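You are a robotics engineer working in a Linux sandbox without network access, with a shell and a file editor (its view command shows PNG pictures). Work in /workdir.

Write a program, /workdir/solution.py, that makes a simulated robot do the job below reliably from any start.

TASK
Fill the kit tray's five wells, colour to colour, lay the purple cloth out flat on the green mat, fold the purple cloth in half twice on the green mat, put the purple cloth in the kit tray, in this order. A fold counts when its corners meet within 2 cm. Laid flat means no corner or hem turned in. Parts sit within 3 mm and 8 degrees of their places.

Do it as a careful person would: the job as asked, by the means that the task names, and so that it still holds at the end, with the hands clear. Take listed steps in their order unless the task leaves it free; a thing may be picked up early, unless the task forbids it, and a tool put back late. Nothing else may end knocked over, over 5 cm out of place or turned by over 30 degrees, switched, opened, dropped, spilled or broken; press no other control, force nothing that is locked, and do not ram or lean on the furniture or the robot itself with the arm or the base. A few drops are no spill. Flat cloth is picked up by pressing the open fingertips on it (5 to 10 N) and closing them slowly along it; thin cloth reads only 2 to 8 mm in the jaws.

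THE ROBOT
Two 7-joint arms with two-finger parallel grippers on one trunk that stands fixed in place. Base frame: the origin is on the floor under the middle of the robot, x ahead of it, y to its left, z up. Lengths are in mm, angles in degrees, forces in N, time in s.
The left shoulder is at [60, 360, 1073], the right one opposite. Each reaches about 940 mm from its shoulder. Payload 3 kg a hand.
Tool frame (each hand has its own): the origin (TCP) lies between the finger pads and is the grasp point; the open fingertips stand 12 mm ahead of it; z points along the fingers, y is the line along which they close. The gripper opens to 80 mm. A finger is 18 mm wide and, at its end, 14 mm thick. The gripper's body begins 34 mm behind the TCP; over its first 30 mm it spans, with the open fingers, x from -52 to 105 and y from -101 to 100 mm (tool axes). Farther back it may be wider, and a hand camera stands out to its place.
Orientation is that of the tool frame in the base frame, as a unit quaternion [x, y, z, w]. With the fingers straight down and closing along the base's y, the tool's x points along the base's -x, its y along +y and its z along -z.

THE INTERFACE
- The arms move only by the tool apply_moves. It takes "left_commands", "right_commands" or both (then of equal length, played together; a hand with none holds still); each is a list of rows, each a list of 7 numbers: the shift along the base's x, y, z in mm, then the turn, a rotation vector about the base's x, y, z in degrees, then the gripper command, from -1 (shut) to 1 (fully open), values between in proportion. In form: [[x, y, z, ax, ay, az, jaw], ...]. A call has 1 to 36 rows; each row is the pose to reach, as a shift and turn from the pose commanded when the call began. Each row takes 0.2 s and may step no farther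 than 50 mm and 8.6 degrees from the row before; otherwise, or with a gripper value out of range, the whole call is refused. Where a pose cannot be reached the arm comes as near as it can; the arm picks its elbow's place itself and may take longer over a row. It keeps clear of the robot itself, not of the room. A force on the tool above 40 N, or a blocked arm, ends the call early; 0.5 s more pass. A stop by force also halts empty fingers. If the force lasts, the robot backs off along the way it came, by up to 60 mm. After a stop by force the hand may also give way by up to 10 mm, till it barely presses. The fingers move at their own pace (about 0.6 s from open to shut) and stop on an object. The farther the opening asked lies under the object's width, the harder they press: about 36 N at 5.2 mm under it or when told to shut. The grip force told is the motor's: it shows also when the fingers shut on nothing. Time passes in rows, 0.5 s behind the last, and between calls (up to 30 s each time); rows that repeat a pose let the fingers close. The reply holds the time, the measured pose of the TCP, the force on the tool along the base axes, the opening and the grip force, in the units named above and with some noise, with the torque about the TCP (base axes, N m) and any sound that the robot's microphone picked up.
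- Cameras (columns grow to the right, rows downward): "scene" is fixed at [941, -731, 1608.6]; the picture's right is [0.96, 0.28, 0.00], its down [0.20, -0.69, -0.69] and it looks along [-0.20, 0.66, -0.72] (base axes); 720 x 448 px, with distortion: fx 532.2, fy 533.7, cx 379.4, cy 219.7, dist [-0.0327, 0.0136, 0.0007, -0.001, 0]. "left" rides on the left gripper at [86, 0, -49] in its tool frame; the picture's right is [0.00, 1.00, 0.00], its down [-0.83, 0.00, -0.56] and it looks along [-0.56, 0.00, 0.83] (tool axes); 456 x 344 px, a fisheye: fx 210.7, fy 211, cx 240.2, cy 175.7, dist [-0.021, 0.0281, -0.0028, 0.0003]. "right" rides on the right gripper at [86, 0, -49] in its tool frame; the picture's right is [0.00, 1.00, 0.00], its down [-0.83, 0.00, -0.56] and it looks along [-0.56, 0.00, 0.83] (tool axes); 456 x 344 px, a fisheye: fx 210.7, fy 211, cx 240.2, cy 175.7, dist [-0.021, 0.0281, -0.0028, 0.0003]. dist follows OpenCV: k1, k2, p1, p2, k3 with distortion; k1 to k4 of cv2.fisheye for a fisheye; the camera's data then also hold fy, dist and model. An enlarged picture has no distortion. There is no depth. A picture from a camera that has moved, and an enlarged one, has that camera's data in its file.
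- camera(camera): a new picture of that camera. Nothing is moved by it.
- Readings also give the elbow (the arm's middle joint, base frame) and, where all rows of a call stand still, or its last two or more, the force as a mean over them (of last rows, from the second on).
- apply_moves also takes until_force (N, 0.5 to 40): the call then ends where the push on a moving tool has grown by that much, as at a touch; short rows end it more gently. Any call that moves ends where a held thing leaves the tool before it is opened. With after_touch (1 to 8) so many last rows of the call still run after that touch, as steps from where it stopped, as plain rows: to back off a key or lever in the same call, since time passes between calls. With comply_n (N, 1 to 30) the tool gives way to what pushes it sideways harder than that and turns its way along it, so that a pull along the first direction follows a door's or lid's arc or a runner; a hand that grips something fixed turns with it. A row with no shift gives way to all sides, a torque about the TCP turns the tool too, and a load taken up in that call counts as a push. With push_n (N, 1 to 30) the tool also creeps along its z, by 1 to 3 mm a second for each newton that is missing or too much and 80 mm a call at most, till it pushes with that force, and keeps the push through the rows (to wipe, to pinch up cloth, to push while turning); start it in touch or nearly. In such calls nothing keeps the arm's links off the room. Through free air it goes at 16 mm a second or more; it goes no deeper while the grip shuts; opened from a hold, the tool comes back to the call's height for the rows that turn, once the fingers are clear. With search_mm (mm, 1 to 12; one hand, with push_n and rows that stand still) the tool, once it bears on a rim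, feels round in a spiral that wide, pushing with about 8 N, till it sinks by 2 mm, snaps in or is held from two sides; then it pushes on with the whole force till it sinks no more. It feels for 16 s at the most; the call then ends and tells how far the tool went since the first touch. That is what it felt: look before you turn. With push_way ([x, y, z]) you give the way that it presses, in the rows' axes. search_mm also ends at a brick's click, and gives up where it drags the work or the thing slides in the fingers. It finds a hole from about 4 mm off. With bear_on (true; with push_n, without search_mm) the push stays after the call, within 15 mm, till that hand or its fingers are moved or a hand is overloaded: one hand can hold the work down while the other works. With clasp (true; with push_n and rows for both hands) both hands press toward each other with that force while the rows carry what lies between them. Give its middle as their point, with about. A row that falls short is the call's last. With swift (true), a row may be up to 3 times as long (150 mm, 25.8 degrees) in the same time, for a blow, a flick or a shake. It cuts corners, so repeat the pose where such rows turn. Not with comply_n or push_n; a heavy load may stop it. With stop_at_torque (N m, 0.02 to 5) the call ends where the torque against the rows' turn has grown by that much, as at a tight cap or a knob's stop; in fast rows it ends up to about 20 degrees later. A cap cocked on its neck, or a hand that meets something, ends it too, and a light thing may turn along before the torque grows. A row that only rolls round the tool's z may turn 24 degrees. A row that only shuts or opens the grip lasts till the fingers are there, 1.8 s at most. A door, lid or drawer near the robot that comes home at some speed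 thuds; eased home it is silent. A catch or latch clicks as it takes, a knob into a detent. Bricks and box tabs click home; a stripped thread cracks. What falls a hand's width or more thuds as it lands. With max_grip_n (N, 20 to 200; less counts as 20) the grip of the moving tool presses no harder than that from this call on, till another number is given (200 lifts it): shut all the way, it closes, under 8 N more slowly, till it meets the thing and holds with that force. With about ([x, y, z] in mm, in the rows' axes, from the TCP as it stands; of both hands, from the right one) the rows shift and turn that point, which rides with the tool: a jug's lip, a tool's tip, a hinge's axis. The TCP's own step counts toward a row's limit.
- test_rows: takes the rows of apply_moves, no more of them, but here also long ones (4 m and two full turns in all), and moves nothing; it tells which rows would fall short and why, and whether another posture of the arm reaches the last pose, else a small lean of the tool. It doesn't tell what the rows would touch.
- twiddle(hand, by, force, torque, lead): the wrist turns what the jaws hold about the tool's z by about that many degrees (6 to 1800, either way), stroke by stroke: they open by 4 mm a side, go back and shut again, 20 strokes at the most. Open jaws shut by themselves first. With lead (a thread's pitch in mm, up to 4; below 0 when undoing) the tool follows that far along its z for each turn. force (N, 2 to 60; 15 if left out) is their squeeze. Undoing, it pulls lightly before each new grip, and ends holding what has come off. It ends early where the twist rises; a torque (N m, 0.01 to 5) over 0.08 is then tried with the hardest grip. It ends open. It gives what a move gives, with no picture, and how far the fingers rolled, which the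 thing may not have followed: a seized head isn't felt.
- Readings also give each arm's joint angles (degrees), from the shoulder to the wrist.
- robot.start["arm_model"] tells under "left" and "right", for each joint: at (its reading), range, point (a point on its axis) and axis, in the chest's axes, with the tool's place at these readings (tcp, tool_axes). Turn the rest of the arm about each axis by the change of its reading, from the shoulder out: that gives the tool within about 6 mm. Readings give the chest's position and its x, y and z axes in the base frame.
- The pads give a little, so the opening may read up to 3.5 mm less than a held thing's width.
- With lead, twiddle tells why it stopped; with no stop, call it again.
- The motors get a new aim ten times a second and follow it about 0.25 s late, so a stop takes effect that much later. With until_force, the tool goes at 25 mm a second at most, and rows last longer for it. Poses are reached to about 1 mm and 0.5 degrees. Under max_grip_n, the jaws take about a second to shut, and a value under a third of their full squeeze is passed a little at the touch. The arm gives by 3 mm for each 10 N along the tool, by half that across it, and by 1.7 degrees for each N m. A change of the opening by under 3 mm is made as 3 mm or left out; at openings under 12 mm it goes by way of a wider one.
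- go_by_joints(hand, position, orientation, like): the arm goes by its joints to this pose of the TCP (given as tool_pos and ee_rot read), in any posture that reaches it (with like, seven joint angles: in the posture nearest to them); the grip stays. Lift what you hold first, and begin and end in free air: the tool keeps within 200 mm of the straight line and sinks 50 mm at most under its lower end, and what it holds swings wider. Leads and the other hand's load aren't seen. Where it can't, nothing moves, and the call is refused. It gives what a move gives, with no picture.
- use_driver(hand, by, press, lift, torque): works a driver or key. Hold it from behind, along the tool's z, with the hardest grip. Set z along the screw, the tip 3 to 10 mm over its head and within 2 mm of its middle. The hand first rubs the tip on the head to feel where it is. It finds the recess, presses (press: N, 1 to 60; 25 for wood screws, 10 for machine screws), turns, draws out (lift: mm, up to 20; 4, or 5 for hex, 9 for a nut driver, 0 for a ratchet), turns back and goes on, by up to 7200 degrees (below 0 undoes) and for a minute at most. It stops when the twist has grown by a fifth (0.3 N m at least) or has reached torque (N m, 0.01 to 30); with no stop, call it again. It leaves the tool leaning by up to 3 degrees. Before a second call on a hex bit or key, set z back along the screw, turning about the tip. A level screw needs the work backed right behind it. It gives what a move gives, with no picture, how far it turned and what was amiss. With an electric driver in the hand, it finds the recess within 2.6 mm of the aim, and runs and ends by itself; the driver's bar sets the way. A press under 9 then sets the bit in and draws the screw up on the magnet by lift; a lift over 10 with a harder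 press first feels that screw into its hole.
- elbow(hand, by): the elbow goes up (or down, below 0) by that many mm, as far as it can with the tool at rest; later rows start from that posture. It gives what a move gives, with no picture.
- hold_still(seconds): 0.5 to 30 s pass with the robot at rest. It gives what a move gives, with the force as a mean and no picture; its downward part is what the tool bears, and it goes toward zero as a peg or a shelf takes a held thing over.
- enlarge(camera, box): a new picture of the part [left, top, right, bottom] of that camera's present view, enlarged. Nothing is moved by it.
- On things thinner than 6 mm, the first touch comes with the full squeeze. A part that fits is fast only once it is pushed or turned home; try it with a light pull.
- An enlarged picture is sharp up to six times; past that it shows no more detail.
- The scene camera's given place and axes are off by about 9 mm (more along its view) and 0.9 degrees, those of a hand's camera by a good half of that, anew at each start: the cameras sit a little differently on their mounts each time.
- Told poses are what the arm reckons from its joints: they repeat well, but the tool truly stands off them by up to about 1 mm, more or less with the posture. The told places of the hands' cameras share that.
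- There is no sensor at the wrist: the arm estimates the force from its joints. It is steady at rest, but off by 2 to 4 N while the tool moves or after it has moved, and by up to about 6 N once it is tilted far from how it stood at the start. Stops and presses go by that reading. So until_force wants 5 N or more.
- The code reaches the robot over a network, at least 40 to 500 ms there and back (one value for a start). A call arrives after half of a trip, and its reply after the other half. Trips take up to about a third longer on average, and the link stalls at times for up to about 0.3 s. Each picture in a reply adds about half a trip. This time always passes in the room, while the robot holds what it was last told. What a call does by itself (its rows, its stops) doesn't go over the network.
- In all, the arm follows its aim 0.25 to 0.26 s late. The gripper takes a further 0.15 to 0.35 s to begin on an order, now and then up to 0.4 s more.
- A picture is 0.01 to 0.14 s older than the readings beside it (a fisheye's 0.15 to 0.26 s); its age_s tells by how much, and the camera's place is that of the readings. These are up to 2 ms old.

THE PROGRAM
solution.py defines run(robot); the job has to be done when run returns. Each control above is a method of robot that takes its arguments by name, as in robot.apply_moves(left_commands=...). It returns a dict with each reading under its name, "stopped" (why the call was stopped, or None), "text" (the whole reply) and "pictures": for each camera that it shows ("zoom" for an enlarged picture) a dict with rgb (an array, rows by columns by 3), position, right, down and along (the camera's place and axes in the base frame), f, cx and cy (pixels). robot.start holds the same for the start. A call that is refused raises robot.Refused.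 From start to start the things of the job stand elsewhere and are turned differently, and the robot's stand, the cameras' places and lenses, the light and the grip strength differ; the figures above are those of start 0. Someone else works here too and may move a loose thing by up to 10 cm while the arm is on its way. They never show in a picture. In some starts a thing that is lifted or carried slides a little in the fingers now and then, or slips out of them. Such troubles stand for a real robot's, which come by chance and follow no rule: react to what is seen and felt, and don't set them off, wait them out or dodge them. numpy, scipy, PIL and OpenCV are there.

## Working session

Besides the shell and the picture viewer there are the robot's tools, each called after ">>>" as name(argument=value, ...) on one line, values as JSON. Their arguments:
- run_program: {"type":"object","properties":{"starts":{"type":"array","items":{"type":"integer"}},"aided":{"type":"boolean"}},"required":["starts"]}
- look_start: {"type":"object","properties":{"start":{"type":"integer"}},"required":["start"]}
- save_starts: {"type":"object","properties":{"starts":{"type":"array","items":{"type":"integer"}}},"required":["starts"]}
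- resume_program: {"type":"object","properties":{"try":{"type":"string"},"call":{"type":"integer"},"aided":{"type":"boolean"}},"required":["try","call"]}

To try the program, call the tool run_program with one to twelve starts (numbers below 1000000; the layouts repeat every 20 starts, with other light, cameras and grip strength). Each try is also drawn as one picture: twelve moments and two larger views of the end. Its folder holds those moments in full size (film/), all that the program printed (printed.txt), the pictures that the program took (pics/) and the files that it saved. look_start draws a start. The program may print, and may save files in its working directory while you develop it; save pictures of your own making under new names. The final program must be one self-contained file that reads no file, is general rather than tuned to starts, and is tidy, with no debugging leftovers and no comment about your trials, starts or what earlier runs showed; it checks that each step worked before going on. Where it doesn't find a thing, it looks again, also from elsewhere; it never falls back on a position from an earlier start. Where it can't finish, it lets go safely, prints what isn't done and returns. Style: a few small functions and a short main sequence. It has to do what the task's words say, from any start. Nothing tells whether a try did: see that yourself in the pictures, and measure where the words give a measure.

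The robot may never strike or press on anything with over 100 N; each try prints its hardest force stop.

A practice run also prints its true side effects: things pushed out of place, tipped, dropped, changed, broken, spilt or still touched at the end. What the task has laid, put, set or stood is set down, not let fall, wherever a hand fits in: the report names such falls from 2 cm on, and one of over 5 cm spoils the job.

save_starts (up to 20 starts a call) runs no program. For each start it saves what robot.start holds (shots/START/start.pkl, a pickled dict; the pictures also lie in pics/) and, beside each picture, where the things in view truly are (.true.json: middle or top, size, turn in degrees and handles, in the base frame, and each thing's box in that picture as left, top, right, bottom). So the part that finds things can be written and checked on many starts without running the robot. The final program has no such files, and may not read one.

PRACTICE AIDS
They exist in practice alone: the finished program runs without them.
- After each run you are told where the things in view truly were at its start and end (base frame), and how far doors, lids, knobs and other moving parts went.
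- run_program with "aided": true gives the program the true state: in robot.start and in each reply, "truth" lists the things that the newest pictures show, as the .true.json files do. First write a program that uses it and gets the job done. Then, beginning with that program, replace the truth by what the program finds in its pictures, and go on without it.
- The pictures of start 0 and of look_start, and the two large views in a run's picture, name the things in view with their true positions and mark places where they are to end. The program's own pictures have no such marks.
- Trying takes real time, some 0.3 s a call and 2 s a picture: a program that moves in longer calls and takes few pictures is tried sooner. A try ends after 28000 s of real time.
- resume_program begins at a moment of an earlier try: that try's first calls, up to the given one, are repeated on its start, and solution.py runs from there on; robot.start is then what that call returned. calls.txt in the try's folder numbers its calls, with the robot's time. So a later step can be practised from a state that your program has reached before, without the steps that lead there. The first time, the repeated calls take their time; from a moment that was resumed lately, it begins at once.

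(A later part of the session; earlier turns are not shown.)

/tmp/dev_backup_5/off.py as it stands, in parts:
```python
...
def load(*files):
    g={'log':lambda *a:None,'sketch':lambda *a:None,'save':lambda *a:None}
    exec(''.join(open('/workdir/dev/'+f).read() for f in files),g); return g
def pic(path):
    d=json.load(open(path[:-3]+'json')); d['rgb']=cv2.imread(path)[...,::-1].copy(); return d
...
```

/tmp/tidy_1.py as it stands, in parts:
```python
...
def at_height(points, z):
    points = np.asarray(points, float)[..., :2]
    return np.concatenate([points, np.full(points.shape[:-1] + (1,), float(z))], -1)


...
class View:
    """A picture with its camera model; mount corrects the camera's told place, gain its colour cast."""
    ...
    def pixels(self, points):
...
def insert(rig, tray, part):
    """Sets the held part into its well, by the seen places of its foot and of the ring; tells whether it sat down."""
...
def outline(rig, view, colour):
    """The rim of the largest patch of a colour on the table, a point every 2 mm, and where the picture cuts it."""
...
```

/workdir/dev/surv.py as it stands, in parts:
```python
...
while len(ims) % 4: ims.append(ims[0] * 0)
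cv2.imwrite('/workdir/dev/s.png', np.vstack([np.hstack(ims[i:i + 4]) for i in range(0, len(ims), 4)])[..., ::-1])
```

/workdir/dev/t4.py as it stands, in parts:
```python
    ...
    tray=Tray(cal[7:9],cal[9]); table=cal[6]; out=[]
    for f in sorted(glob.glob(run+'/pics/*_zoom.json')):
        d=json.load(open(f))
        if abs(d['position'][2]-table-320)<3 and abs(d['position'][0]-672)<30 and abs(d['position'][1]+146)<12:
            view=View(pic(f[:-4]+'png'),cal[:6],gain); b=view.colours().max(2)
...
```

>>> run_program(starts=[300,301,302,303,304,305,306,307,308,309,310,311])

```text
start 300: the program ran to its end; ended at 630 s after 290 calls; force stops 0; side effects: none; picture: runs/064_start300/film.png
truly, at the start (base frame, mm): air bulb middle [661.0, -312.0, 784.0], turned -93.0 degrees; pocket spray middle [574.0, -81.0, 790.0], turned -85.0 degrees; gel pot middle [602.0, -9.0, 763.0], turned -107.0 degrees; key brush middle [567.0, -243.0, 781.0], turned -90.0 degrees; lens pen middle [606.0, -135.0, 773.0], turned -105.0 degrees; purple cloth middle [796.0, -354.0, 760.0], its own corners [[742.0, -428.0, 742.0], [810.0, -380.0, 741.0], [921.0, -359.0, 741.0], [690.0, -272.0, 741.0]], 31% lying open; green mat top [885.0, 360.0, 740.0], turned -90.0 degrees; kit tray top [745.0, -110.0, 744.0], turned -90.0 degrees; portable drive middle [660.0, -510.0, 748.0], turned -86.0 degrees; flat mailing box left front ear middle [644.0, -601.0, 741.0], turned to -0.0 degrees (shut 90.0, open 0.0)
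truly, at the end (base frame, mm): air bulb middle [872.0, -35.0, 788.0], turned -135.0 degrees; pocket spray middle [871.0, -82.0, 794.0], turned -58.0 degrees; gel pot middle [871.0, -124.0, 767.0], turned -44.0 degrees; key brush middle [873.0, -163.0, 785.0], turned -49.0 degrees; lens pen middle [872.0, -196.0, 777.0], turned -136.0 degrees; purple cloth middle [744.0, -113.0, 748.0], its own corners [[671.0, -182.0, 747.0], [674.0, -182.0, 748.0], [679.0, -184.0, 752.0], [671.0, -184.0, 745.0]], 27% lying open; green mat top [885.0, 360.0, 740.0], turned -90.0 degrees; kit tray top [745.0, -110.0, 744.0], turned -90.0 degrees; portable drive middle [660.0, -510.0, 748.0], turned -86.0 degrees; blue t-shirt middle [804.0, 554.0, 786.0], its own corners (two of the hem, then the upper outer ends) [[902.0, 511.0, 742.0], [870.0, 530.0, 741.0], [900.0, 594.0, 770.0], [900.0, 579.0, 744.0]], the middle of its top edge [745.0, 576.0, 819.0], 12% lying open; flat mailing box left front ear middle [644.0, -601.0, 741.0], turned to -0.0 degrees (shut 90.0, open 0.0); usb hub middle [800.0, -510.0, 749.0], turned -95.0 degrees; flat mailing box left side middle [740.0, -601.0, 741.0], turned to 0.0 degrees (shut 90.0, open 0.0)
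truly, parts that move: flat mailing box left front ear turns from 90 (shut) to 0 (open) degrees: -0 at the start, -0 to -0 on the way, -0 at the end; flat mailing box left side turns from 90 (shut) to 0 (open) degrees: 0 at the start, 0 to 0 on the way, 0 at the end; flat mailing box left back ear turns from 90 (shut) to 0 (open) degrees: 0 at the start, 0 to 0 on the way, 0 at the end; flat mailing box left lid wing turns from 90 (shut) to 0 (open) degrees: 0 at the start, 0 to 0 on the way, 0 at the end
Done: the five wells are filled and the cloth lies folded in the tray.

start 301: the program ran to its end; ended at 698 s after 286 calls; force stops 0; side effects: none; picture: runs/064_start301/film.png
truly, at the start (base frame, mm): air bulb middle [611.0, -280.0, 784.0], turned -108.0 degrees; pocket spray middle [612.0, -80.0, 790.0], turned -107.0 degrees; gel pot middle [584.0, -11.0, 763.0], turned -77.0 degrees; key brush middle [604.0, -225.0, 781.0], turned -92.0 degrees; lens pen middle [571.0, -161.0, 773.0], turned -89.0 degrees; purple cloth middle [796.0, -354.0, 760.0], its own corners [[742.0, -428.0, 742.0], [810.0, -380.0, 741.0], [921.0, -359.0, 741.0], [690.0, -272.0, 741.0]], 31% lying open; green mat top [885.0, 360.0, 740.0], turned -90.0 degrees; kit tray top [745.0, -110.0, 744.0], turned -90.0 degrees; portable drive middle [660.0, -510.0, 748.0], turned -86.0 degrees
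truly, at the end (base frame, mm): air bulb middle [871.0, -35.0, 788.0], turned -150.0 degrees; pocket spray middle [871.0, -81.0, 794.0], turned -99.0 degrees; gel pot middle [872.0, -124.0, 767.0], turned -53.0 degrees; key brush middle [872.0, -163.0, 785.0], turned -53.0 degrees; lens pen middle [872.0, -195.0, 777.0], turned -74.0 degrees; purple cloth middle [743.0, -113.0, 748.0], its own corners [[668.0, -182.0, 746.0], [672.0, -182.0, 748.0], [675.0, -183.0, 752.0], [669.0, -185.0, 745.0]], 27% lying open; green mat top [885.0, 360.0, 740.0], turned -90.0 degrees; kit tray top [745.0, -110.0, 744.0], turned -90.0 degrees; portable drive middle [660.0, -510.0, 748.0], turned -86.0 degrees; blue t-shirt middle [804.0, 554.0, 786.0], its own corners (two of the hem, then the upper outer ends) [[902.0, 511.0, 742.0], [870.0, 530.0, 741.0], [900.0, 594.0, 770.0], [900.0, 579.0, 744.0]], the middle of its top edge [745.0, 576.0, 819.0], 12% lying open; flat mailing box left front ear middle [644.0, -601.0, 741.0], turned to -0.0 degrees (shut 90.0, open 0.0); usb hub middle [800.0, -510.0, 749.0], turned -95.0 degrees; flat mailing box left side middle [740.0, -601.0, 741.0], turned to 0.0 degrees (shut 90.0, open 0.0)
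truly, parts that move: flat mailing box left front ear turns from 90 (shut) to 0 (open) degrees: -0 at the start, -0 to -0 on the way, -0 at the end; flat mailing box left side turns from 90 (shut) to 0 (open) degrees: 0 at the start, 0 to 0 on the way, 0 at the end; flat mailing box left back ear turns from 90 (shut) to 0 (open) degrees: 0 at the start, 0 to 0 on the way, 0 at the end; flat mailing box left lid wing turns from 90 (shut) to 0 (open) degrees: 0 at the start, 0 to 0 on the way, 0 at the end; flat mailing box wall top turns from 90 (shut) to 0 (open) degrees: -0 at the start, -0 to -0 on the way, -0 at the end
Done: the five wells are filled and the cloth lies folded in the tray.

start 302: the program ran to its end; ended at 672 s after 286 calls; force stops 0; side effects: none; picture: runs/064_start302/film.png
truly, at the start (base frame, mm): air bulb middle [630.0, -276.0, 784.0], turned -98.0 degrees; pocket spray middle [615.0, -91.0, 790.0], turned -91.0 degrees; gel pot middle [592.0, -15.0, 763.0], turned -98.0 degrees; key brush middle [597.0, -188.0, 781.0], turned -81.0 degrees; lens pen middle [597.0, -139.0, 773.0], turned -86.0 degrees; purple cloth middle [796.0, -354.0, 760.0], its own corners [[742.0, -428.0, 742.0], [810.0, -381.0, 741.0], [921.0, -359.0, 741.0], [690.0, -273.0, 741.0]], 31% lying open; green mat top [885.0, 360.0, 740.0], turned -90.0 degrees; kit tray top [745.0, -110.0, 744.0], turned -90.0 degrees; portable drive middle [660.0, -510.0, 748.0], turned -86.0 degrees; flat mailing box left front ear middle [643.0, -601.0, 741.0], turned to -0.0 degrees (shut 90.0, open 0.0); usb hub middle [800.0, -510.0, 749.0], turned -95.0 degrees; kit tray middle [776.0, -110.0, 753.0], turned -90.0 degrees; flat mailing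 box left side middle [740.0, -601.0, 741.0], turned to 0.0 degrees (shut 90.0, open 0.0)
truly, at the end (base frame, mm): air bulb middle [871.0, -35.0, 788.0], turned -120.0 degrees; pocket spray middle [871.0, -82.0, 794.0], turned 22.0 degrees; gel pot middle [872.0, -124.0, 767.0], turned -69.0 degrees; key brush middle [871.0, -163.0, 785.0], turned -45.0 degrees; lens pen middle [872.0, -195.0, 777.0], turned -24.0 degrees; purple cloth middle [743.0, -113.0, 748.0], its own corners [[669.0, -183.0, 747.0], [672.0, -180.0, 748.0], [677.0, -183.0, 753.0], [669.0, -185.0, 745.0]], 27% lying open; green mat top [885.0, 360.0, 740.0], turned -90.0 degrees; kit tray top [745.0, -110.0, 744.0], turned -90.0 degrees; portable drive middle [660.0, -510.0, 748.0], turned -86.0 degrees; blue t-shirt middle [804.0, 554.0, 786.0], its own corners (two of the hem, then the upper outer ends) [[902.0, 510.0, 742.0], [870.0, 529.0, 741.0], [901.0, 593.0, 770.0], [900.0, 579.0, 744.0]], the middle of its top edge [745.0, 575.0, 819.0], 12% lying open; flat mailing box left front ear middle [643.0, -601.0, 741.0], turned to -0.0 degrees (shut 90.0, open 0.0); usb hub middle [800.0, -510.0, 749.0], turned -95.0 degrees; flat mailing box left side middle [740.0, -601.0, 741.0], turned to 0.0 degrees (shut 90.0, open 0.0)
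truly, parts that move: flat mailing box left front ear turns from 90 (shut) to 0 (open) degrees: -0 at the start, -0 to -0 on the way, -0 at the end; flat mailing box left side turns from 90 (shut) to 0 (open) degrees: 0 at the start, 0 to 0 on the way, 0 at the end; flat mailing box left back ear turns from 90 (shut) to 0 (open) degrees: 0 at the start, 0 to 0 on the way, 0 at the end; flat mailing box left lid wing turns from 90 (shut) to 0 (open) degrees: 0 at the start, 0 to 0 on the way, 0 at the end
Done: the five wells are filled and the cloth lies folded in the tray.

start 303: the program ran to its end; ended at 663 s after 292 calls; force stops 0; side effects: none; picture: runs/064_start303/film.png
truly, at the start (base frame, mm): air bulb middle [648.0, -293.0, 784.0], turned -116.0 degrees; pocket spray middle [602.0, -93.0, 790.0], turned -115.0 degrees; gel pot middle [577.0, -22.0, 763.0], turned -103.0 degrees; key brush middle [597.0, -219.0, 781.0], turned -74.0 degrees; lens pen middle [599.0, -146.0, 773.0], turned -68.0 degrees; purple cloth middle [796.0, -354.0, 760.0], its own corners [[742.0, -428.0, 742.0], [810.0, -381.0, 741.0], [921.0, -359.0, 741.0], [690.0, -273.0, 741.0]], 31% lying open; green mat top [885.0, 360.0, 740.0], turned -90.0 degrees; kit tray top [745.0, -110.0, 744.0], turned -90.0 degrees; portable drive middle [660.0, -510.0, 748.0], turned -86.0 degrees
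truly, at the end (base frame, mm): air bulb middle [871.0, -35.0, 788.0], turned -151.0 degrees; pocket spray middle [871.0, -82.0, 794.0], turned -17.0 degrees; gel pot middle [872.0, -126.0, 767.0], turned -80.0 degrees; key brush middle [871.0, -163.0, 785.0], turned -35.0 degrees; lens pen middle [871.0, -196.0, 777.0], turned -23.0 degrees; purple cloth middle [744.0, -110.0, 748.0], its own corners [[670.0, -179.0, 747.0], [673.0, -177.0, 748.0], [678.0, -180.0, 752.0], [670.0, -181.0, 745.0]], 27% lying open; green mat top [885.0, 360.0, 740.0], turned -90.0 degrees; kit tray top [745.0, -111.0, 744.0], turned -90.0 degrees; portable drive middle [660.0, -510.0, 748.0], turned -86.0 degrees; blue t-shirt middle [804.0, 554.0, 786.0], its own corners (two of the hem, then the upper outer ends) [[902.0, 510.0, 742.0], [870.0, 529.0, 741.0], [901.0, 593.0, 770.0], [900.0, 579.0, 744.0]], the middle of its top edge [745.0, 575.0, 819.0], 12% lying open; flat mailing box left front ear middle [643.0, -601.0, 741.0], turned to -0.0 degrees (shut 90.0, open 0.0); usb hub middle [800.0, -510.0, 749.0], turned -95.0 degrees; flat mailing box left side middle [740.0, -601.0, 741.0], turned to 0.0 degrees (shut 90.0, open 0.0)
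truly, parts that move: flat mailing box left front ear turns from 90 (shut) to 0 (open) degrees: -0 at the start, -0 to -0 on the way, -0 at the end; flat mailing box left side turns from 90 (shut) to 0 (open) degrees: 0 at the start, 0 to 0 on the way, 0 at the end; flat mailing box left back ear turns from 90 (shut) to 0 (open) degrees: 0 at the start, 0 to 0 on the way, 0 at the end; flat mailing box left lid wing turns from 90 (shut) to 0 (open) degrees: 0 at the start, 0 to 0 on the way, 0 at the end
Done: the five wells are filled and the cloth lies folded in the tray.

start 304: the program ran to its end; ended at 726 s after 300 calls; force stops 0; side effects: none; picture: runs/064_start304/film.png
truly, at the start (base frame, mm): air bulb middle [663.0, -319.0, 784.0], turned -71.0 degrees; pocket spray middle [563.0, -87.0, 790.0], turned -85.0 degrees; gel pot middle [585.0, -21.0, 763.0], turned -94.0 degrees; key brush middle [626.0, -258.0, 781.0], turned -90.0 degrees; lens pen middle [568.0, -185.0, 773.0], turned -84.0 degrees; purple cloth middle [796.0, -354.0, 760.0], its own corners [[742.0, -428.0, 742.0], [810.0, -380.0, 741.0], [921.0, -359.0, 741.0], [690.0, -272.0, 741.0]], 31% lying open; green mat top [885.0, 360.0, 740.0], turned -90.0 degrees; kit tray top [745.0, -110.0, 744.0], turned -90.0 degrees; portable drive middle [660.0, -510.0, 748.0], turned -86.0 degrees; flat mailing box left front ear middle [644.0, -601.0, 741.0], turned to -0.0 degrees (shut 90.0, open 0.0); usb hub middle [800.0, -510.0, 749.0], turned -95.0 degrees; kit tray middle [776.0, -110.0, 753.0], turned -90.0 degrees
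truly, at the end (base frame, mm): air bulb middle [871.0, -36.0, 788.0], turned -108.0 degrees; pocket spray middle [872.0, -82.0, 794.0], turned -54.0 degrees; gel pot middle [872.0, -124.0, 767.0], turned -30.0 degrees; key brush middle [872.0, -163.0, 785.0], turned -47.0 degrees; lens pen middle [872.0, -196.0, 777.0], turned -86.0 degrees; purple cloth middle [745.0, -113.0, 748.0], its own corners [[671.0, -182.0, 747.0], [674.0, -179.0, 748.0], [678.0, -182.0, 755.0], [670.0, -183.0, 745.0]], 27% lying open; green mat top [885.0, 360.0, 740.0], turned -90.0 degrees; kit tray top [745.0, -110.0, 744.0], turned -90.0 degrees; portable drive middle [660.0, -510.0, 748.0], turned -86.0 degrees; blue t-shirt middle [804.0, 554.0, 786.0], its own corners (two of the hem, then the upper outer ends) [[902.0, 511.0, 742.0], [870.0, 530.0, 741.0], [900.0, 594.0, 770.0], [900.0, 579.0, 744.0]], the middle of its top edge [745.0, 576.0, 819.0], 12% lying open; flat mailing box left front ear middle [644.0, -601.0, 741.0], turned to -0.0 degrees (shut 90.0, open 0.0); usb hub middle [800.0, -510.0, 749.0], turned -95.0 degrees; flat mailing box left side middle [740.0, -601.0, 741.0], turned to 0.0 degrees (shut 90.0, open 0.0)
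truly, parts that move: flat mailing box left front ear turns from 90 (shut) to 0 (open) degrees: -0 at the start, -0 to -0 on the way, -0 at the end; flat mailing box left side turns from 90 (shut) to 0 (open) degrees: 0 at the start, 0 to 0 on the way, 0 at the end; flat mailing box left back ear turns from 90 (shut) to 0 (open) degrees: 0 at the start, 0 to 0 on the way, 0 at the end; flat mailing box left lid wing turns from 90 (shut) to 0 (open) degrees: 0 at the start, 0 to 0 on the way, 0 at the end
Done: the five wells are filled and the cloth lies folded in the tray.

start 305: the program ran to its end; ended at 654 s after 284 calls; force stops 0; side effects: none; picture: runs/064_start305/film.png
truly, at the start (base frame, mm): air bulb middle [655.0, -312.0, 784.0], turned -97.0 degrees; pocket spray middle [604.0, -82.0, 790.0], turned -96.0 degrees; gel pot middle [591.0, -17.0, 763.0], turned -67.0 degrees; key brush middle [587.0, -189.0, 781.0], turned -67.0 degrees; lens pen middle [559.0, -141.0, 773.0], turned -87.0 degrees; purple cloth middle [796.0, -354.0, 760.0], its own corners [[742.0, -428.0, 742.0], [810.0, -380.0, 741.0], [921.0, -359.0, 741.0], [690.0, -272.0, 741.0]], 31% lying open; green mat top [885.0, 360.0, 740.0], turned -90.0 degrees; kit tray top [745.0, -110.0, 744.0], turned -90.0 degrees; portable drive middle [660.0, -510.0, 748.0], turned -86.0 degrees; flat mailing box left front ear middle [644.0, -601.0, 741.0], turned to -0.0 degrees (shut 90.0, open 0.0)
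truly, at the end (base frame, mm): air bulb middle [871.0, -35.0, 788.0], turned -89.0 degrees; pocket spray middle [871.0, -82.0, 794.0], turned -30.0 degrees; gel pot middle [871.0, -123.0, 767.0], turned -29.0 degrees; key brush middle [872.0, -163.0, 785.0], turned -32.0 degrees; lens pen middle [871.0, -195.0, 777.0], turned -69.0 degrees; purple cloth middle [744.0, -114.0, 748.0], its own corners [[669.0, -182.0, 747.0], [673.0, -182.0, 748.0], [678.0, -184.0, 753.0], [668.0, -183.0, 745.0]], 27% lying open; green mat top [885.0, 360.0, 740.0], turned -90.0 degrees; kit tray top [745.0, -110.0, 744.0], turned -90.0 degrees; portable drive middle [660.0, -510.0, 748.0], turned -86.0 degrees; blue t-shirt middle [804.0, 554.0, 786.0], its own corners (two of the hem, then the upper outer ends) [[902.0, 511.0, 742.0], [870.0, 530.0, 741.0], [900.0, 594.0, 770.0], [900.0, 579.0, 744.0]], the middle of its top edge [745.0, 576.0, 819.0], 12% lying open; flat mailing box left front ear middle [644.0, -601.0, 741.0], turned to -0.0 degrees (shut 90.0, open 0.0); usb hub middle [800.0, -510.0, 749.0], turned -95.0 degrees; flat mailing box left side middle [740.0, -601.0, 741.0], turned to 0.0 degrees (shut 90.0, open 0.0)
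truly, parts that move: flat mailing box left front ear turns from 90 (shut) to 0 (open) degrees: -0 at the start, -0 to -0 on the way, -0 at the end; flat mailing box left side turns from 90 (shut) to 0 (open) degrees: 0 at the start, 0 to 0 on the way, 0 at the end; flat mailing box left back ear turns from 90 (shut) to 0 (open) degrees: 0 at the start, 0 to 0 on the way, 0 at the end; flat mailing box left lid wing turns from 90 (shut) to 0 (open) degrees: 0 at the start, 0 to 0 on the way, 0 at the end
Done: the five wells are filled and the cloth lies folded in the tray.

start 306: the program ran to its end; ended at 642 s after 298 calls; force stops 0; side effects: none; picture: runs/064_start306/film.png
truly, at the start (base frame, mm): air bulb middle [610.0, -271.0, 784.0], turned -67.0 degrees; pocket spray middle [577.0, -91.0, 790.0], turned -83.0 degrees; gel pot middle [579.0, -19.0, 763.0], turned -101.0 degrees; key brush middle [600.0, -198.0, 781.0], turned -118.0 degrees; lens pen middle [566.0, -155.0, 773.0], turned -78.0 degrees; purple cloth middle [796.0, -354.0, 760.0], its own corners [[742.0, -428.0, 742.0], [810.0, -381.0, 741.0], [921.0, -359.0, 741.0], [690.0, -273.0, 741.0]], 31% lying open; green mat top [885.0, 360.0, 740.0], turned -90.0 degrees; kit tray top [745.0, -110.0, 744.0], turned -90.0 degrees; portable drive middle [660.0, -510.0, 748.0], turned -86.0 degrees; flat mailing box left front ear middle [643.0, -601.0, 741.0], turned to -0.0 degrees (shut 90.0, open 0.0); usb hub middle [800.0, -510.0, 749.0], turned -95.0 degrees; flat mailing box left side middle [740.0, -601.0, 741.0], turned to 0.0 degrees (shut 90.0, open 0.0); kit tray middle [776.0, -110.0, 753.0], turned -90.0 degrees; flat mailing box inner wall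 middle [594.0, -725.0, 741.0], turned to 0.0 degrees (shut 90.0, open 0.0); flat mailing box wall top middle [620.0, -725.0, 741.0], turned to -0.0 degrees (shut 90.0, open 0.0); flat mailing box front wall middle [646.0, -725.0, 741.0], turned to -0.0 degrees (shut 90.0, open 0.0)
truly, at the end (base frame, mm): air bulb middle [872.0, -35.0, 788.0], turned -85.0 degrees; pocket spray middle [872.0, -82.0, 794.0], turned -26.0 degrees; gel pot middle [872.0, -124.0, 767.0], turned -53.0 degrees; key brush middle [872.0, -163.0, 785.0], turned -81.0 degrees; lens pen middle [872.0, -195.0, 777.0], turned -68.0 degrees; purple cloth middle [744.0, -111.0, 748.0], its own corners [[669.0, -179.0, 747.0], [672.0, -177.0, 748.0], [676.0, -180.0, 752.0], [668.0, -179.0, 745.0]], 27% lying open; green mat top [885.0, 360.0, 740.0], turned -90.0 degrees; kit tray top [745.0, -110.0, 744.0], turned -90.0 degrees; portable drive middle [660.0, -510.0, 748.0], turned -86.0 degrees; blue t-shirt middle [804.0, 554.0, 786.0], its own corners (two of the hem, then the upper outer ends) [[902.0, 510.0, 742.0], [870.0, 529.0, 741.0], [901.0, 593.0, 770.0], [900.0, 579.0, 744.0]], the middle of its top edge [745.0, 575.0, 819.0], 12% lying open; flat mailing box left front ear middle [643.0, -601.0, 741.0], turned to -0.0 degrees (shut 90.0, open 0.0); usb hub middle [800.0, -510.0, 749.0], turned -95.0 degrees; flat mailing box left side middle [740.0, -601.0, 741.0], turned to 0.0 degrees (shut 90.0, open 0.0)
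truly, parts that move: flat mailing box left front ear turns from 90 (shut) to 0 (open) degrees: -0 at the start, -0 to -0 on the way, -0 at the end; flat mailing box left side turns from 90 (shut) to 0 (open) degrees: 0 at the start, 0 to 0 on the way, 0 at the end; flat mailing box inner wall turns from 90 (shut) to 0 (open) degrees: 0 at the start, 0 to 0 on the way, 0 at the end; flat mailing box wall top turns from 90 (shut) to 0 (open) degrees: -0 at the start, -0 to -0 on the way, -0 at the end; flat mailing box front wall turns from 90 (shut) to 0 (open) degrees: -0 at the start, -0 to -0 on the way, -0 at the end; flat mailing box left back ear turns from 90 (shut) to 0 (open) degrees: 0 at the start, 0 to 0 on the way, 0 at the end; flat mailing box left lid wing turns from 90 (shut) to 0 (open) degrees: 0 at the start, 0 to 0 on the way, 0 at the end
Done: the five wells are filled and the cloth lies folded in the tray.

start 307: the program ran to its end; ended at 652 s after 297 calls; force stops 0; side effects: none; picture: runs/064_start307/film.png
truly, at the start (base frame, mm): air bulb middle [597.0, -273.0, 784.0], turned -99.0 degrees; pocket spray middle [588.0, -97.0, 790.0], turned -66.0 degrees; gel pot middle [576.0, -15.0, 763.0], turned -82.0 degrees; key brush middle [603.0, -195.0, 781.0], turned -91.0 degrees; lens pen middle [620.0, -144.0, 773.0], turned -66.0 degrees; purple cloth middle [796.0, -354.0, 760.0], its own corners [[742.0, -428.0, 742.0], [810.0, -380.0, 741.0], [921.0, -359.0, 741.0], [690.0, -272.0, 741.0]], 31% lying open; green mat top [885.0, 360.0, 740.0], turned -90.0 degrees; kit tray top [745.0, -110.0, 744.0], turned -90.0 degrees; portable drive middle [660.0, -510.0, 748.0], turned -86.0 degrees; flat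 mailing box left front ear middle [644.0, -601.0, 741.0], turned to -0.0 degrees (shut 90.0, open 0.0)
truly, at the end (base frame, mm): air bulb middle [871.0, -36.0, 788.0], turned -96.0 degrees; pocket spray middle [871.0, -82.0, 794.0], turned -13.0 degrees; gel pot middle [871.0, -124.0, 767.0], turned -50.0 degrees; key brush middle [871.0, -163.0, 785.0], turned -54.0 degrees; lens pen middle [871.0, -196.0, 777.0], turned 5.0 degrees; purple cloth middle [747.0, -109.0, 748.0], its own corners [[672.0, -177.0, 747.0], [674.0, -174.0, 748.0], [679.0, -176.0, 751.0], [672.0, -178.0, 745.0]], 26% lying open; green mat top [885.0, 360.0, 740.0], turned -90.0 degrees; kit tray top [745.0, -110.0, 744.0], turned -90.0 degrees; portable drive middle [660.0, -510.0, 748.0], turned -86.0 degrees; blue t-shirt middle [804.0, 554.0, 786.0], its own corners (two of the hem, then the upper outer ends) [[902.0, 511.0, 742.0], [870.0, 530.0, 741.0], [900.0, 594.0, 770.0], [900.0, 579.0, 744.0]], the middle of its top edge [745.0, 576.0, 819.0], 12% lying open; flat mailing box left front ear middle [644.0, -601.0, 741.0], turned to -0.0 degrees (shut 90.0, open 0.0); usb hub middle [800.0, -510.0, 749.0], turned -95.0 degrees; flat mailing box left side middle [740.0, -601.0, 741.0], turned to 0.0 degrees (shut 90.0, open 0.0)
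truly, parts that move: flat mailing box left front ear turns from 90 (shut) to 0 (open) degrees: -0 at the start, -0 to -0 on the way, -0 at the end; flat mailing box left side turns from 90 (shut) to 0 (open) degrees: 0 at the start, 0 to 0 on the way, 0 at the end; flat mailing box left back ear turns from 90 (shut) to 0 (open) degrees: 0 at the start, 0 to 0 on the way, 0 at the end; flat mailing box left lid wing turns from 90 (shut) to 0 (open) degrees: 0 at the start, 0 to 0 on the way, 0 at the end
Done: the five wells are filled and the cloth lies folded in the tray.

start 308: the program ran to its end; ended at 630 s after 278 calls; force stops 0; side effects: none; picture: runs/064_start308/film.png
truly, at the start (base frame, mm): air bulb middle [608.0, -279.0, 784.0], turned -65.0 degrees; pocket spray middle [572.0, -93.0, 790.0], turned -110.0 degrees; gel pot middle [585.0, -32.0, 763.0], turned -81.0 degrees; key brush middle [567.0, -205.0, 781.0], turned -76.0 degrees; lens pen middle [584.0, -148.0, 773.0], turned -56.0 degrees; purple cloth middle [796.0, -354.0, 760.0], its own corners [[742.0, -428.0, 742.0], [810.0, -381.0, 741.0], [921.0, -359.0, 741.0], [690.0, -273.0, 741.0]], 31% lying open; green mat top [885.0, 360.0, 740.0], turned -90.0 degrees; kit tray top [745.0, -110.0, 744.0], turned -90.0 degrees; portable drive middle [660.0, -510.0, 748.0], turned -86.0 degrees; flat mailing box left front ear middle [643.0, -601.0, 741.0], turned to -0.0 degrees (shut 90.0, open 0.0); usb hub middle [800.0, -510.0, 749.0], turned -95.0 degrees; flat mailing box left side middle [740.0, -601.0, 741.0], turned to 0.0 degrees (shut 90.0, open 0.0)
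truly, at the end (base frame, mm): air bulb middle [871.0, -35.0, 788.0], turned -96.0 degrees; pocket spray middle [872.0, -81.0, 794.0], turned -34.0 degrees; gel pot middle [872.0, -124.0, 767.0], turned 8.0 degrees; key brush middle [873.0, -163.0, 785.0], turned -39.0 degrees; lens pen middle [871.0, -194.0, 777.0], turned 9.0 degrees; purple cloth middle [744.0, -114.0, 748.0], its own corners [[673.0, -186.0, 747.0], [672.0, -180.0, 747.0], [680.0, -186.0, 754.0], [672.0, -187.0, 745.0]], 26% lying open; green mat top [885.0, 360.0, 740.0], turned -90.0 degrees; kit tray top [745.0, -110.0, 744.0], turned -90.0 degrees; portable drive middle [660.0, -510.0, 748.0], turned -86.0 degrees; blue t-shirt middle [804.0, 554.0, 786.0], its own corners (two of the hem, then the upper outer ends) [[902.0, 510.0, 742.0], [870.0, 529.0, 741.0], [901.0, 593.0, 770.0], [900.0, 579.0, 744.0]], the middle of its top edge [745.0, 575.0, 819.0], 12% lying open; flat mailing box left front ear middle [643.0, -601.0, 741.0], turned to -0.0 degrees (shut 90.0, open 0.0); usb hub middle [800.0, -510.0, 749.0], turned -95.0 degrees; flat mailing box left side middle [740.0, -601.0, 741.0], turned to 0.0 degrees (shut 90.0, open 0.0)
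truly, parts that move: flat mailing box left front ear turns from 90 (shut) to 0 (open) degrees: -0 at the start, -0 to -0 on the way, -0 at the end; flat mailing box left side turns from 90 (shut) to 0 (open) degrees: 0 at the start, 0 to 0 on the way, 0 at the end; flat mailing box left back ear turns from 90 (shut) to 0 (open) degrees: 0 at the start, 0 to 0 on the way, 0 at the end; flat mailing box left lid wing turns from 90 (shut) to 0 (open) degrees: 0 at the start, 0 to 0 on the way, 0 at the end; flat mailing box wall top turns from 90 (shut) to 0 (open) degrees: -0 at the start, -0 to -0 on the way, -0 at the end
Done: the five wells are filled and the cloth lies folded in the tray.

start 309: the program ran to its end; ended at 620 s after 286 calls; force stops 0; side effects: none; picture: runs/064_start309/film.png
truly, at the start (base frame, mm): air bulb middle [627.0, -278.0, 784.0], turned -70.0 degrees; pocket spray middle [611.0, -89.0, 790.0], turned -80.0 degrees; gel pot middle [579.0, -16.0, 763.0], turned -70.0 degrees; key brush middle [586.0, -207.0, 781.0], turned -108.0 degrees; lens pen middle [566.0, -165.0, 773.0], turned -96.0 degrees; purple cloth middle [796.0, -354.0, 760.0], its own corners [[742.0, -428.0, 742.0], [810.0, -381.0, 741.0], [921.0, -359.0, 741.0], [690.0, -273.0, 741.0]], 31% lying open; green mat top [885.0, 360.0, 740.0], turned -90.0 degrees; kit tray top [745.0, -110.0, 744.0], turned -90.0 degrees; kit tray middle [776.0, -110.0, 753.0], turned -90.0 degrees; portable drive middle [660.0, -510.0, 748.0], turned -86.0 degrees
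truly, at the end (base frame, mm): air bulb middle [871.0, -35.0, 788.0], turned -106.0 degrees; pocket spray middle [872.0, -82.0, 794.0], turned -77.0 degrees; gel pot middle [871.0, -124.0, 767.0], turned -47.0 degrees; key brush middle [872.0, -163.0, 785.0], turned -70.0 degrees; lens pen middle [872.0, -195.0, 777.0], turned -55.0 degrees; purple cloth middle [745.0, -114.0, 748.0], its own corners [[671.0, -182.0, 747.0], [672.0, -180.0, 748.0], [678.0, -183.0, 754.0], [670.0, -184.0, 745.0]], 26% lying open; green mat top [885.0, 360.0, 740.0], turned -90.0 degrees; kit tray top [745.0, -110.0, 744.0], turned -90.0 degrees; portable drive middle [660.0, -510.0, 748.0], turned -86.0 degrees; blue t-shirt middle [804.0, 554.0, 786.0], its own corners (two of the hem, then the upper outer ends) [[902.0, 510.0, 742.0], [870.0, 529.0, 741.0], [901.0, 593.0, 770.0], [900.0, 579.0, 744.0]], the middle of its top edge [745.0, 575.0, 819.0], 12% lying open; flat mailing box left front ear middle [643.0, -601.0, 741.0], turned to -0.0 degrees (shut 90.0, open 0.0); usb hub middle [800.0, -510.0, 749.0], turned -95.0 degrees; flat mailing box left side middle [740.0, -601.0, 741.0], turned to 0.0 degrees (shut 90.0, open 0.0)
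truly, parts that move: flat mailing box left front ear turns from 90 (shut) to 0 (open) degrees: -0 at the start, -0 to -0 on the way, -0 at the end; flat mailing box left side turns from 90 (shut) to 0 (open) degrees: 0 at the start, 0 to 0 on the way, 0 at the end; flat mailing box left back ear turns from 90 (shut) to 0 (open) degrees: 0 at the start, 0 to 0 on the way, 0 at the end; flat mailing box left lid wing turns from 90 (shut) to 0 (open) degrees: 0 at the start, 0 to 0 on the way, 0 at the end
Done: the five wells are filled and the cloth lies folded in the tray.

start 310: the program ran to its end; ended at 666 s after 286 calls; force stops 0; side effects: none; picture: runs/064_start310/film.png
truly, at the start (base frame, mm): air bulb middle [619.0, -269.0, 784.0], turned -98.0 degrees; pocket spray middle [614.0, -86.0, 790.0], turned -94.0 degrees; gel pot middle [582.0, -10.0, 763.0], turned -92.0 degrees; key brush middle [572.0, -185.0, 781.0], turned -103.0 degrees; lens pen middle [597.0, -129.0, 773.0], turned -89.0 degrees; purple cloth middle [796.0, -354.0, 760.0], its own corners [[742.0, -428.0, 742.0], [810.0, -381.0, 741.0], [921.0, -359.0, 741.0], [690.0, -273.0, 741.0]], 31% lying open; green mat top [885.0, 360.0, 740.0], turned -90.0 degrees; kit tray top [745.0, -110.0, 744.0], turned -90.0 degrees; portable drive middle [660.0, -510.0, 748.0], turned -86.0 degrees; usb hub middle [800.0, -510.0, 749.0], turned -95.0 degrees; flat mailing box left front ear middle [643.0, -601.0, 741.0], turned to -0.0 degrees (shut 90.0, open 0.0); kit tray middle [776.0, -110.0, 753.0], turned -90.0 degrees
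truly, at the end (base frame, mm): air bulb middle [872.0, -36.0, 788.0], turned -130.0 degrees; pocket spray middle [872.0, -81.0, 794.0], turned 29.0 degrees; gel pot middle [873.0, -124.0, 767.0], turned -74.0 degrees; key brush middle [872.0, -164.0, 785.0], turned -69.0 degrees; lens pen middle [872.0, -195.0, 777.0], turned -21.0 degrees; purple cloth middle [744.0, -112.0, 748.0], its own corners [[668.0, -178.0, 747.0], [671.0, -178.0, 748.0], [677.0, -181.0, 754.0], [666.0, -179.0, 745.0]], 26% lying open; green mat top [885.0, 360.0, 740.0], turned -90.0 degrees; kit tray top [745.0, -110.0, 744.0], turned -90.0 degrees; portable drive middle [660.0, -510.0, 748.0], turned -86.0 degrees; blue t-shirt middle [804.0, 554.0, 786.0], its own corners (two of the hem, then the upper outer ends) [[902.0, 510.0, 742.0], [870.0, 529.0, 741.0], [901.0, 593.0, 770.0], [900.0, 579.0, 744.0]], the middle of its top edge [745.0, 575.0, 819.0], 12% lying open; flat mailing box left front ear middle [643.0, -601.0, 741.0], turned to -0.0 degrees (shut 90.0, open 0.0); usb hub middle [800.0, -510.0, 749.0], turned -95.0 degrees; flat mailing box left side middle [740.0, -601.0, 741.0], turned to 0.0 degrees (shut 90.0, open 0.0)
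truly, parts that move: flat mailing box left front ear turns from 90 (shut) to 0 (open) degrees: -0 at the start, -0 to -0 on the way, -0 at the end; flat mailing box left side turns from 90 (shut) to 0 (open) degrees: 0 at the start, 0 to 0 on the way, 0 at the end; flat mailing box left back ear turns from 90 (shut) to 0 (open) degrees: 0 at the start, 0 to 0 on the way, 0 at the end; flat mailing box left lid wing turns from 90 (shut) to 0 (open) degrees: 0 at the start, 0 to 0 on the way, 0 at the end
Done: the five wells are filled and the cloth lies folded in the tray.

start 311: the program ran to its end; ended at 663 s after 292 calls; force stops 0; side effects: none; picture: runs/064_start311/film.png
truly, at the start (base frame, mm): air bulb middle [642.0, -302.0, 784.0], turned -101.0 degrees; pocket spray middle [609.0, -97.0, 790.0], turned -84.0 degrees; gel pot middle [591.0, -36.0, 763.0], turned -74.0 degrees; key brush middle [602.0, -224.0, 781.0], turned -100.0 degrees; lens pen middle [585.0, -172.0, 773.0], turned -104.0 degrees; purple cloth middle [796.0, -354.0, 760.0], its own corners [[742.0, -428.0, 742.0], [810.0, -381.0, 741.0], [921.0, -359.0, 741.0], [690.0, -273.0, 741.0]], 31% lying open; green mat top [885.0, 360.0, 740.0], turned -90.0 degrees; kit tray top [745.0, -110.0, 744.0], turned -90.0 degrees; portable drive middle [660.0, -510.0, 748.0], turned -86.0 degrees; flat mailing box left front ear middle [643.0, -601.0, 741.0], turned to -0.0 degrees (shut 90.0, open 0.0); usb hub middle [800.0, -510.0, 749.0], turned -95.0 degrees; flat mailing box left side middle [740.0, -601.0, 741.0], turned to 0.0 degrees (shut 90.0, open 0.0); kit tray middle [776.0, -110.0, 753.0], turned -90.0 degrees; flat mailing box inner wall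 middle [594.0, -725.0, 741.0], turned to 0.0 degrees (shut 90.0, open 0.0); flat mailing box wall top middle [620.0, -725.0, 741.0], turned to -0.0 degrees (shut 90.0, open 0.0); flat mailing box front wall middle [646.0, -725.0, 741.0], turned to -0.0 degrees (shut 90.0, open 0.0)
truly, at the end (base frame, mm): air bulb middle [871.0, -36.0, 788.0], turned -135.0 degrees; pocket spray middle [872.0, -82.0, 794.0], turned -35.0 degrees; gel pot middle [872.0, -125.0, 767.0], turned -34.0 degrees; key brush middle [872.0, -164.0, 785.0], turned -60.0 degrees; lens pen middle [872.0, -195.0, 777.0], turned -73.0 degrees; purple cloth middle [742.0, -114.0, 748.0], its own corners [[666.0, -180.0, 747.0], [670.0, -181.0, 748.0], [675.0, -184.0, 754.0], [665.0, -183.0, 745.0]], 26% lying open; green mat top [885.0, 360.0, 740.0], turned -90.0 degrees; kit tray top [745.0, -110.0, 744.0], turned -90.0 degrees; portable drive middle [660.0, -510.0, 748.0], turned -86.0 degrees; blue t-shirt middle [804.0, 554.0, 786.0], its own corners (two of the hem, then the upper outer ends) [[902.0, 510.0, 742.0], [870.0, 529.0, 741.0], [901.0, 593.0, 770.0], [900.0, 579.0, 744.0]], the middle of its top edge [745.0, 575.0, 819.0], 12% lying open; flat mailing box left front ear middle [643.0, -601.0, 741.0], turned to -0.0 degrees (shut 90.0, open 0.0); usb hub middle [800.0, -510.0, 749.0], turned -95.0 degrees; flat mailing box left side middle [740.0, -601.0, 741.0], turned to 0.0 degrees (shut 90.0, open 0.0)
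truly, parts that move: flat mailing box left front ear turns from 90 (shut) to 0 (open) degrees: -0 at the start, -0 to -0 on the way, -0 at the end; flat mailing box left side turns from 90 (shut) to 0 (open) degrees: 0 at the start, 0 to 0 on the way, 0 at the end; flat mailing box inner wall turns from 90 (shut) to 0 (open) degrees: 0 at the start, 0 to 0 on the way, 0 at the end; flat mailing box wall top turns from 90 (shut) to 0 (open) degrees: -0 at the start, -0 to -0 on the way, -0 at the end; flat mailing box front wall turns from 90 (shut) to 0 (open) degrees: -0 at the start, -0 to -0 on the way, -0 at the end; flat mailing box left back ear turns from 90 (shut) to 0 (open) degrees: 0 at the start, 0 to 0 on the way, 0 at the end; flat mailing box left lid wing turns from 90 (shut) to 0 (open) degrees: 0 at the start, 0 to 0 on the way, 0 at the end
Done: the five wells are filled and the cloth lies folded in the tray.
```

```bash
cd /workdir && sed -n '28,40p' runs/064_start304/calls.txt | cut -c1-200; cat > dev/t5.py <<'EOF'
"sheet of the cloth's states in unaided runs, from the program's own pictures"
import sys; sys.path.insert(0,'/workdir/dev')
from off import *
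g={}; exec(open('/tmp/tidy_1.py').read(),g); globals().update({k:v for k,v in g.items() if not k.startswith('__')})
class R: table=740.
tiles=[]
for run in sorted(glob.glob(f'/workdir/runs/{sys.argv[1]}*')):
    seq=[]
    for f in sorted(glob.glob(run+'/pics/*_zoom.json')):
        d=json.load(open(f))
        if d['position'][2]<1000 or d['along'][2]>-0.9: continue
        v=View(pic(f[:-4]+'png'),np.zeros(6),np.ones(3)); rim,cut=outline(R,v,'purple')
        if len(rim) and not cut.any(): seq.append((cv2.contourArea(np.float32(rim))/290**2,rim,v))
    half=next(i for i,s in enumerate(seq) if 0.42<s[0]<0.58 and any(t[0]>0.9 for t in seq[:i]) and not any(t[0]>0.7 for t in seq[i:]))
    flat=max(i for i in range(half) if seq[i][1][:,0].min()>547 and seq[i][0]>0.93 and seq[i][1].mean(0)[0]>706)
    quarter=next(i for i in range(half,len(seq)) if seq[i][0]<0.32)
    row=[]; txt=run[-3:]
    for i in (flat,half,quarter,len(seq)-1):
        a,rim,v=seq[i]; c=rim.mean(0); r=200; n=150
        pts=at_height(np.stack(np.meshgrid(c[0]+r-np.arange(n)*2*r/n,c[1]+r-np.arange(n)*2*r/n,indexing='ij'),-1),741)
        px=v.pixels(pts).astype(np.float32); row.append(cv2.remap(v.pic['rgb'],px[...,0],px[...,1],cv2.INTER_LINEAR))
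        size=np.sort(cv2.minAreaRect(np.float32(rim))[1]); txt+=f' | {size[0]:.0f}x{size[1]:.0f} fill {a*290**2/size.prod():.2f} xmin {rim[:,0].min():.0f} ymin {rim[:,1].min():.0f}'
    cv2.putText(row[0],run[-3:],(2,12),0,0.45,(255,255,255),1); tiles.append(np.hstack(row)); print(txt)
if len(tiles)%2: tiles.append(tiles[0]*0)
cv2.imwrite('/workdir/dev/s.png',np.vstack([np.hstack(tiles[i:i+2]) for i in range(0,len(tiles),2)])[...,::-1])
EOF
python3 dev/t5.py 064
```

```text
28 59.1 s enlarge
29 62.5 s apply_moves
30 62.9 s enlarge
31 67.1 s apply_moves
32 67.4 s enlarge
33 68.1 s test_rows
34 72.3 s apply_moves
35 72.5 s enlarge
36 74.9 s apply_moves
37 77.0 s apply_moves
38 79.2 s apply_moves
39 82.8 s apply_moves
40 84.0 s apply_moves
300 | 296x296 fill 0.97 xmin 564 ymin 76 | 147x299 fill 0.98 xmin 574 ymin 78 | 151x153 fill 0.96 xmin 596 ymin 96 | 152x155 fill 0.97 xmin 676 ymin -180
301 | 300x301 fill 0.98 xmin 561 ymin 55 | 150x305 fill 0.98 xmin 583 ymin 66 | 154x157 fill 0.97 xmin 588 ymin 83 | 155x159 fill 0.97 xmin 666 ymin -192
302 | 293x296 fill 0.97 xmin 571 ymin 68 | 147x298 fill 0.97 xmin 587 ymin 70 | 150x152 fill 0.97 xmin 601 ymin 100 | 157x161 fill 0.97 xmin 675 ymin -193
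303 | 294x296 fill 0.97 xmin 561 ymin 60 | 147x297 fill 0.98 xmin 588 ymin 68 | 151x152 fill 0.97 xmin 596 ymin 88 | 153x155 fill 0.97 xmin 667 ymin -183
304 | 293x295 fill 0.98 xmin 569 ymin 62 | 147x296 fill 0.97 xmin 591 ymin 66 | 149x152 fill 0.97 xmin 601 ymin 88 | 152x156 fill 0.97 xmin 671 ymin -188
305 | 288x292 fill 0.96 xmin 568 ymin 75 | 143x291 fill 0.97 xmin 585 ymin 84 | 147x149 fill 0.96 xmin 598 ymin 99 | 152x156 fill 0.97 xmin 671 ymin -189
306 | 298x300 fill 0.97 xmin 562 ymin 67 | 149x302 fill 0.97 xmin 573 ymin 81 | 153x155 fill 0.97 xmin 595 ymin 91 | 153x156 fill 0.97 xmin 660 ymin -184
307 | 291x292 fill 0.98 xmin 567 ymin 62 | 145x295 fill 0.98 xmin 586 ymin 72 | 149x152 fill 0.96 xmin 596 ymin 80 | 154x158 fill 0.97 xmin 665 ymin -181
308 | 295x295 fill 0.98 xmin 565 ymin 68 | 149x306 fill 0.96 xmin 590 ymin 64 | 153x155 fill 0.96 xmin 590 ymin 100 | 156x161 fill 0.98 xmin 672 ymin -186
309 | 296x299 fill 0.97 xmin 566 ymin 68 | 149x303 fill 0.97 xmin 592 ymin 69 | 154x154 fill 0.96 xmin 595 ymin 100 | 157x159 fill 0.97 xmin 675 ymin -195
310 | 298x302 fill 0.97 xmin 564 ymin 69 | 151x306 fill 0.97 xmin 589 ymin 70 | 154x156 fill 0.97 xmin 592 ymin 99 | 157x160 fill 0.97 xmin 666 ymin -189
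311 | 291x295 fill 0.97 xmin 567 ymin 79 | 146x297 fill 0.97 xmin 593 ymin 86 | 150x152 fill 0.97 xmin 600 ymin 107 | 154x158 fill 0.97 xmin 663 ymin -190
```

View /workdir/dev/s.png

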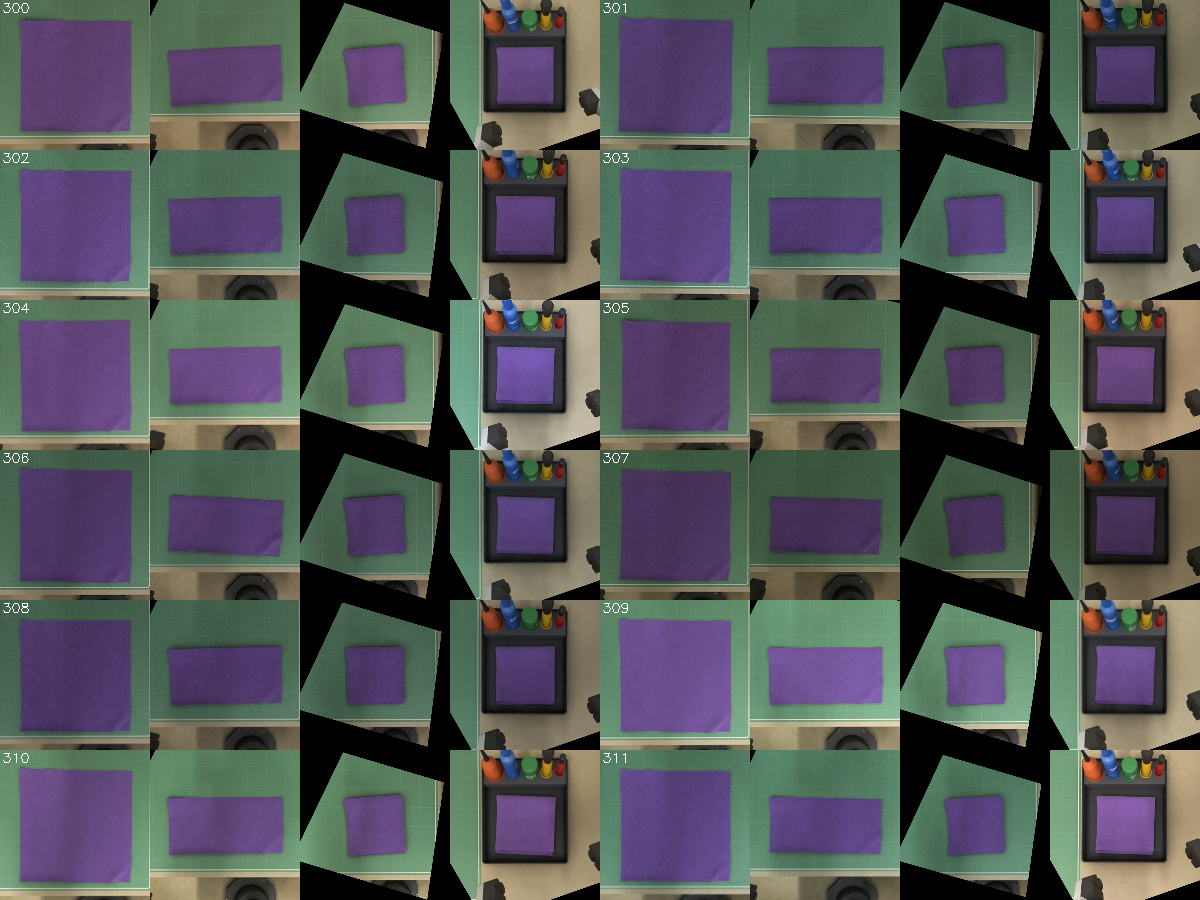

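```bash
cd /workdir && for s in 205 206 207 211 212 213 214 215 216 217 220 221; do grep -A1 '^flat?' runs/063_start$s/log.txt | tail -1 | sed 's/  */ /g; s/, /,/g' | cut -c1-130; done; python3 - <<'EOF'
import glob,json,re
for run in sorted(glob.glob('runs/064*')):
    n=0; held=0
    for f in sorted(glob.glob(run+'/pics/*_zoom.json')):
        p=json.load(open(f))['position']
        n+= abs(p[2]-1060)<20 and abs(p[0]-672)<20 and abs(p[1]+146)<12 and json.load(open(f))['along'][0]>0.15
        held+= p[2]<990 and p[0]>760 and -260<p[1]<30
    print(run[-3:],'tray looks',n,'looks at the wells',held, {l.split()[3] for l in open(run+'/calls.txt') if len(l.split())>4})
EOF
```

```text
TRUTH [[862,65,741],[863,360,750],[568,363,744],[565,71,741]] 750.0 1.0 gaps [295,292,297,295,418,415]
TRUTH [[862,64,741],[866,360,747],[569,360,741],[566,70,741]] 747.0 1.0 gaps [296,290,296,297,416,417]
TRUTH [[862,68,741],[862,364,750],[567,365,745],[566,73,741]] 751.0 0.99 gaps [296,292,296,295,418,415]
TRUTH [[859,62,741],[859,357,750],[564,359,744],[563,66,741]] 750.0 1.0 gaps [295,293,296,295,418,415]
TRUTH [[862,63,741],[866,360,746],[569,360,741],[566,69,741]] 749.0 1.0 gaps [297,291,296,297,417,417]
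TRUTH [[860,65,741],[862,359,748],[567,364,744],[564,71,741]] 751.0 1.0 gaps [294,293,296,295,418,414]
TRUTH [[859,61,741],[860,356,748],[567,361,744],[562,68,741]] 750.0 1.0 gaps [295,293,297,293,418,414]
TRUTH [[861,63,741],[864,360,747],[567,361,744],[564,70,741]] 751.0 1.0 gaps [297,291,297,297,418,417]
TRUTH [[863,64,741],[865,360,748],[570,362,744],[566,69,741]] 750.0 1.0 gaps [296,293,297,295,417,417]
TRUTH [[864,66,741],[864,363,747],[567,361,744],[567,69,741]] 750.0 1.0 gaps [297,292,297,297,418,417]
TRUTH [[861,63,741],[864,359,746],[567,360,743],[565,68,741]] 749.0 1.0 gaps [296,292,296,297,417,417]
TRUTH [[863,66,741],[860,363,746],[564,359,744],[567,67,741]] 749.0 1.0 gaps [297,292,296,296,418,416]
300 tray looks 8 looks at the wells 19 set()
301 tray looks 8 looks at the wells 19 set()
302 tray looks 8 looks at the wells 20 set()
303 tray looks 8 looks at the wells 19 set()
304 tray looks 8 looks at the wells 20 set()
305 tray looks 8 looks at the wells 20 set()
306 tray looks 8 looks at the wells 19 set()
307 tray looks 8 looks at the wells 22 set()
308 tray looks 8 looks at the wells 19 set()
309 tray looks 8 looks at the wells 19 set()
310 tray looks 8 looks at the wells 20 set()
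311 tray looks 8 looks at the wells 20 set()
```

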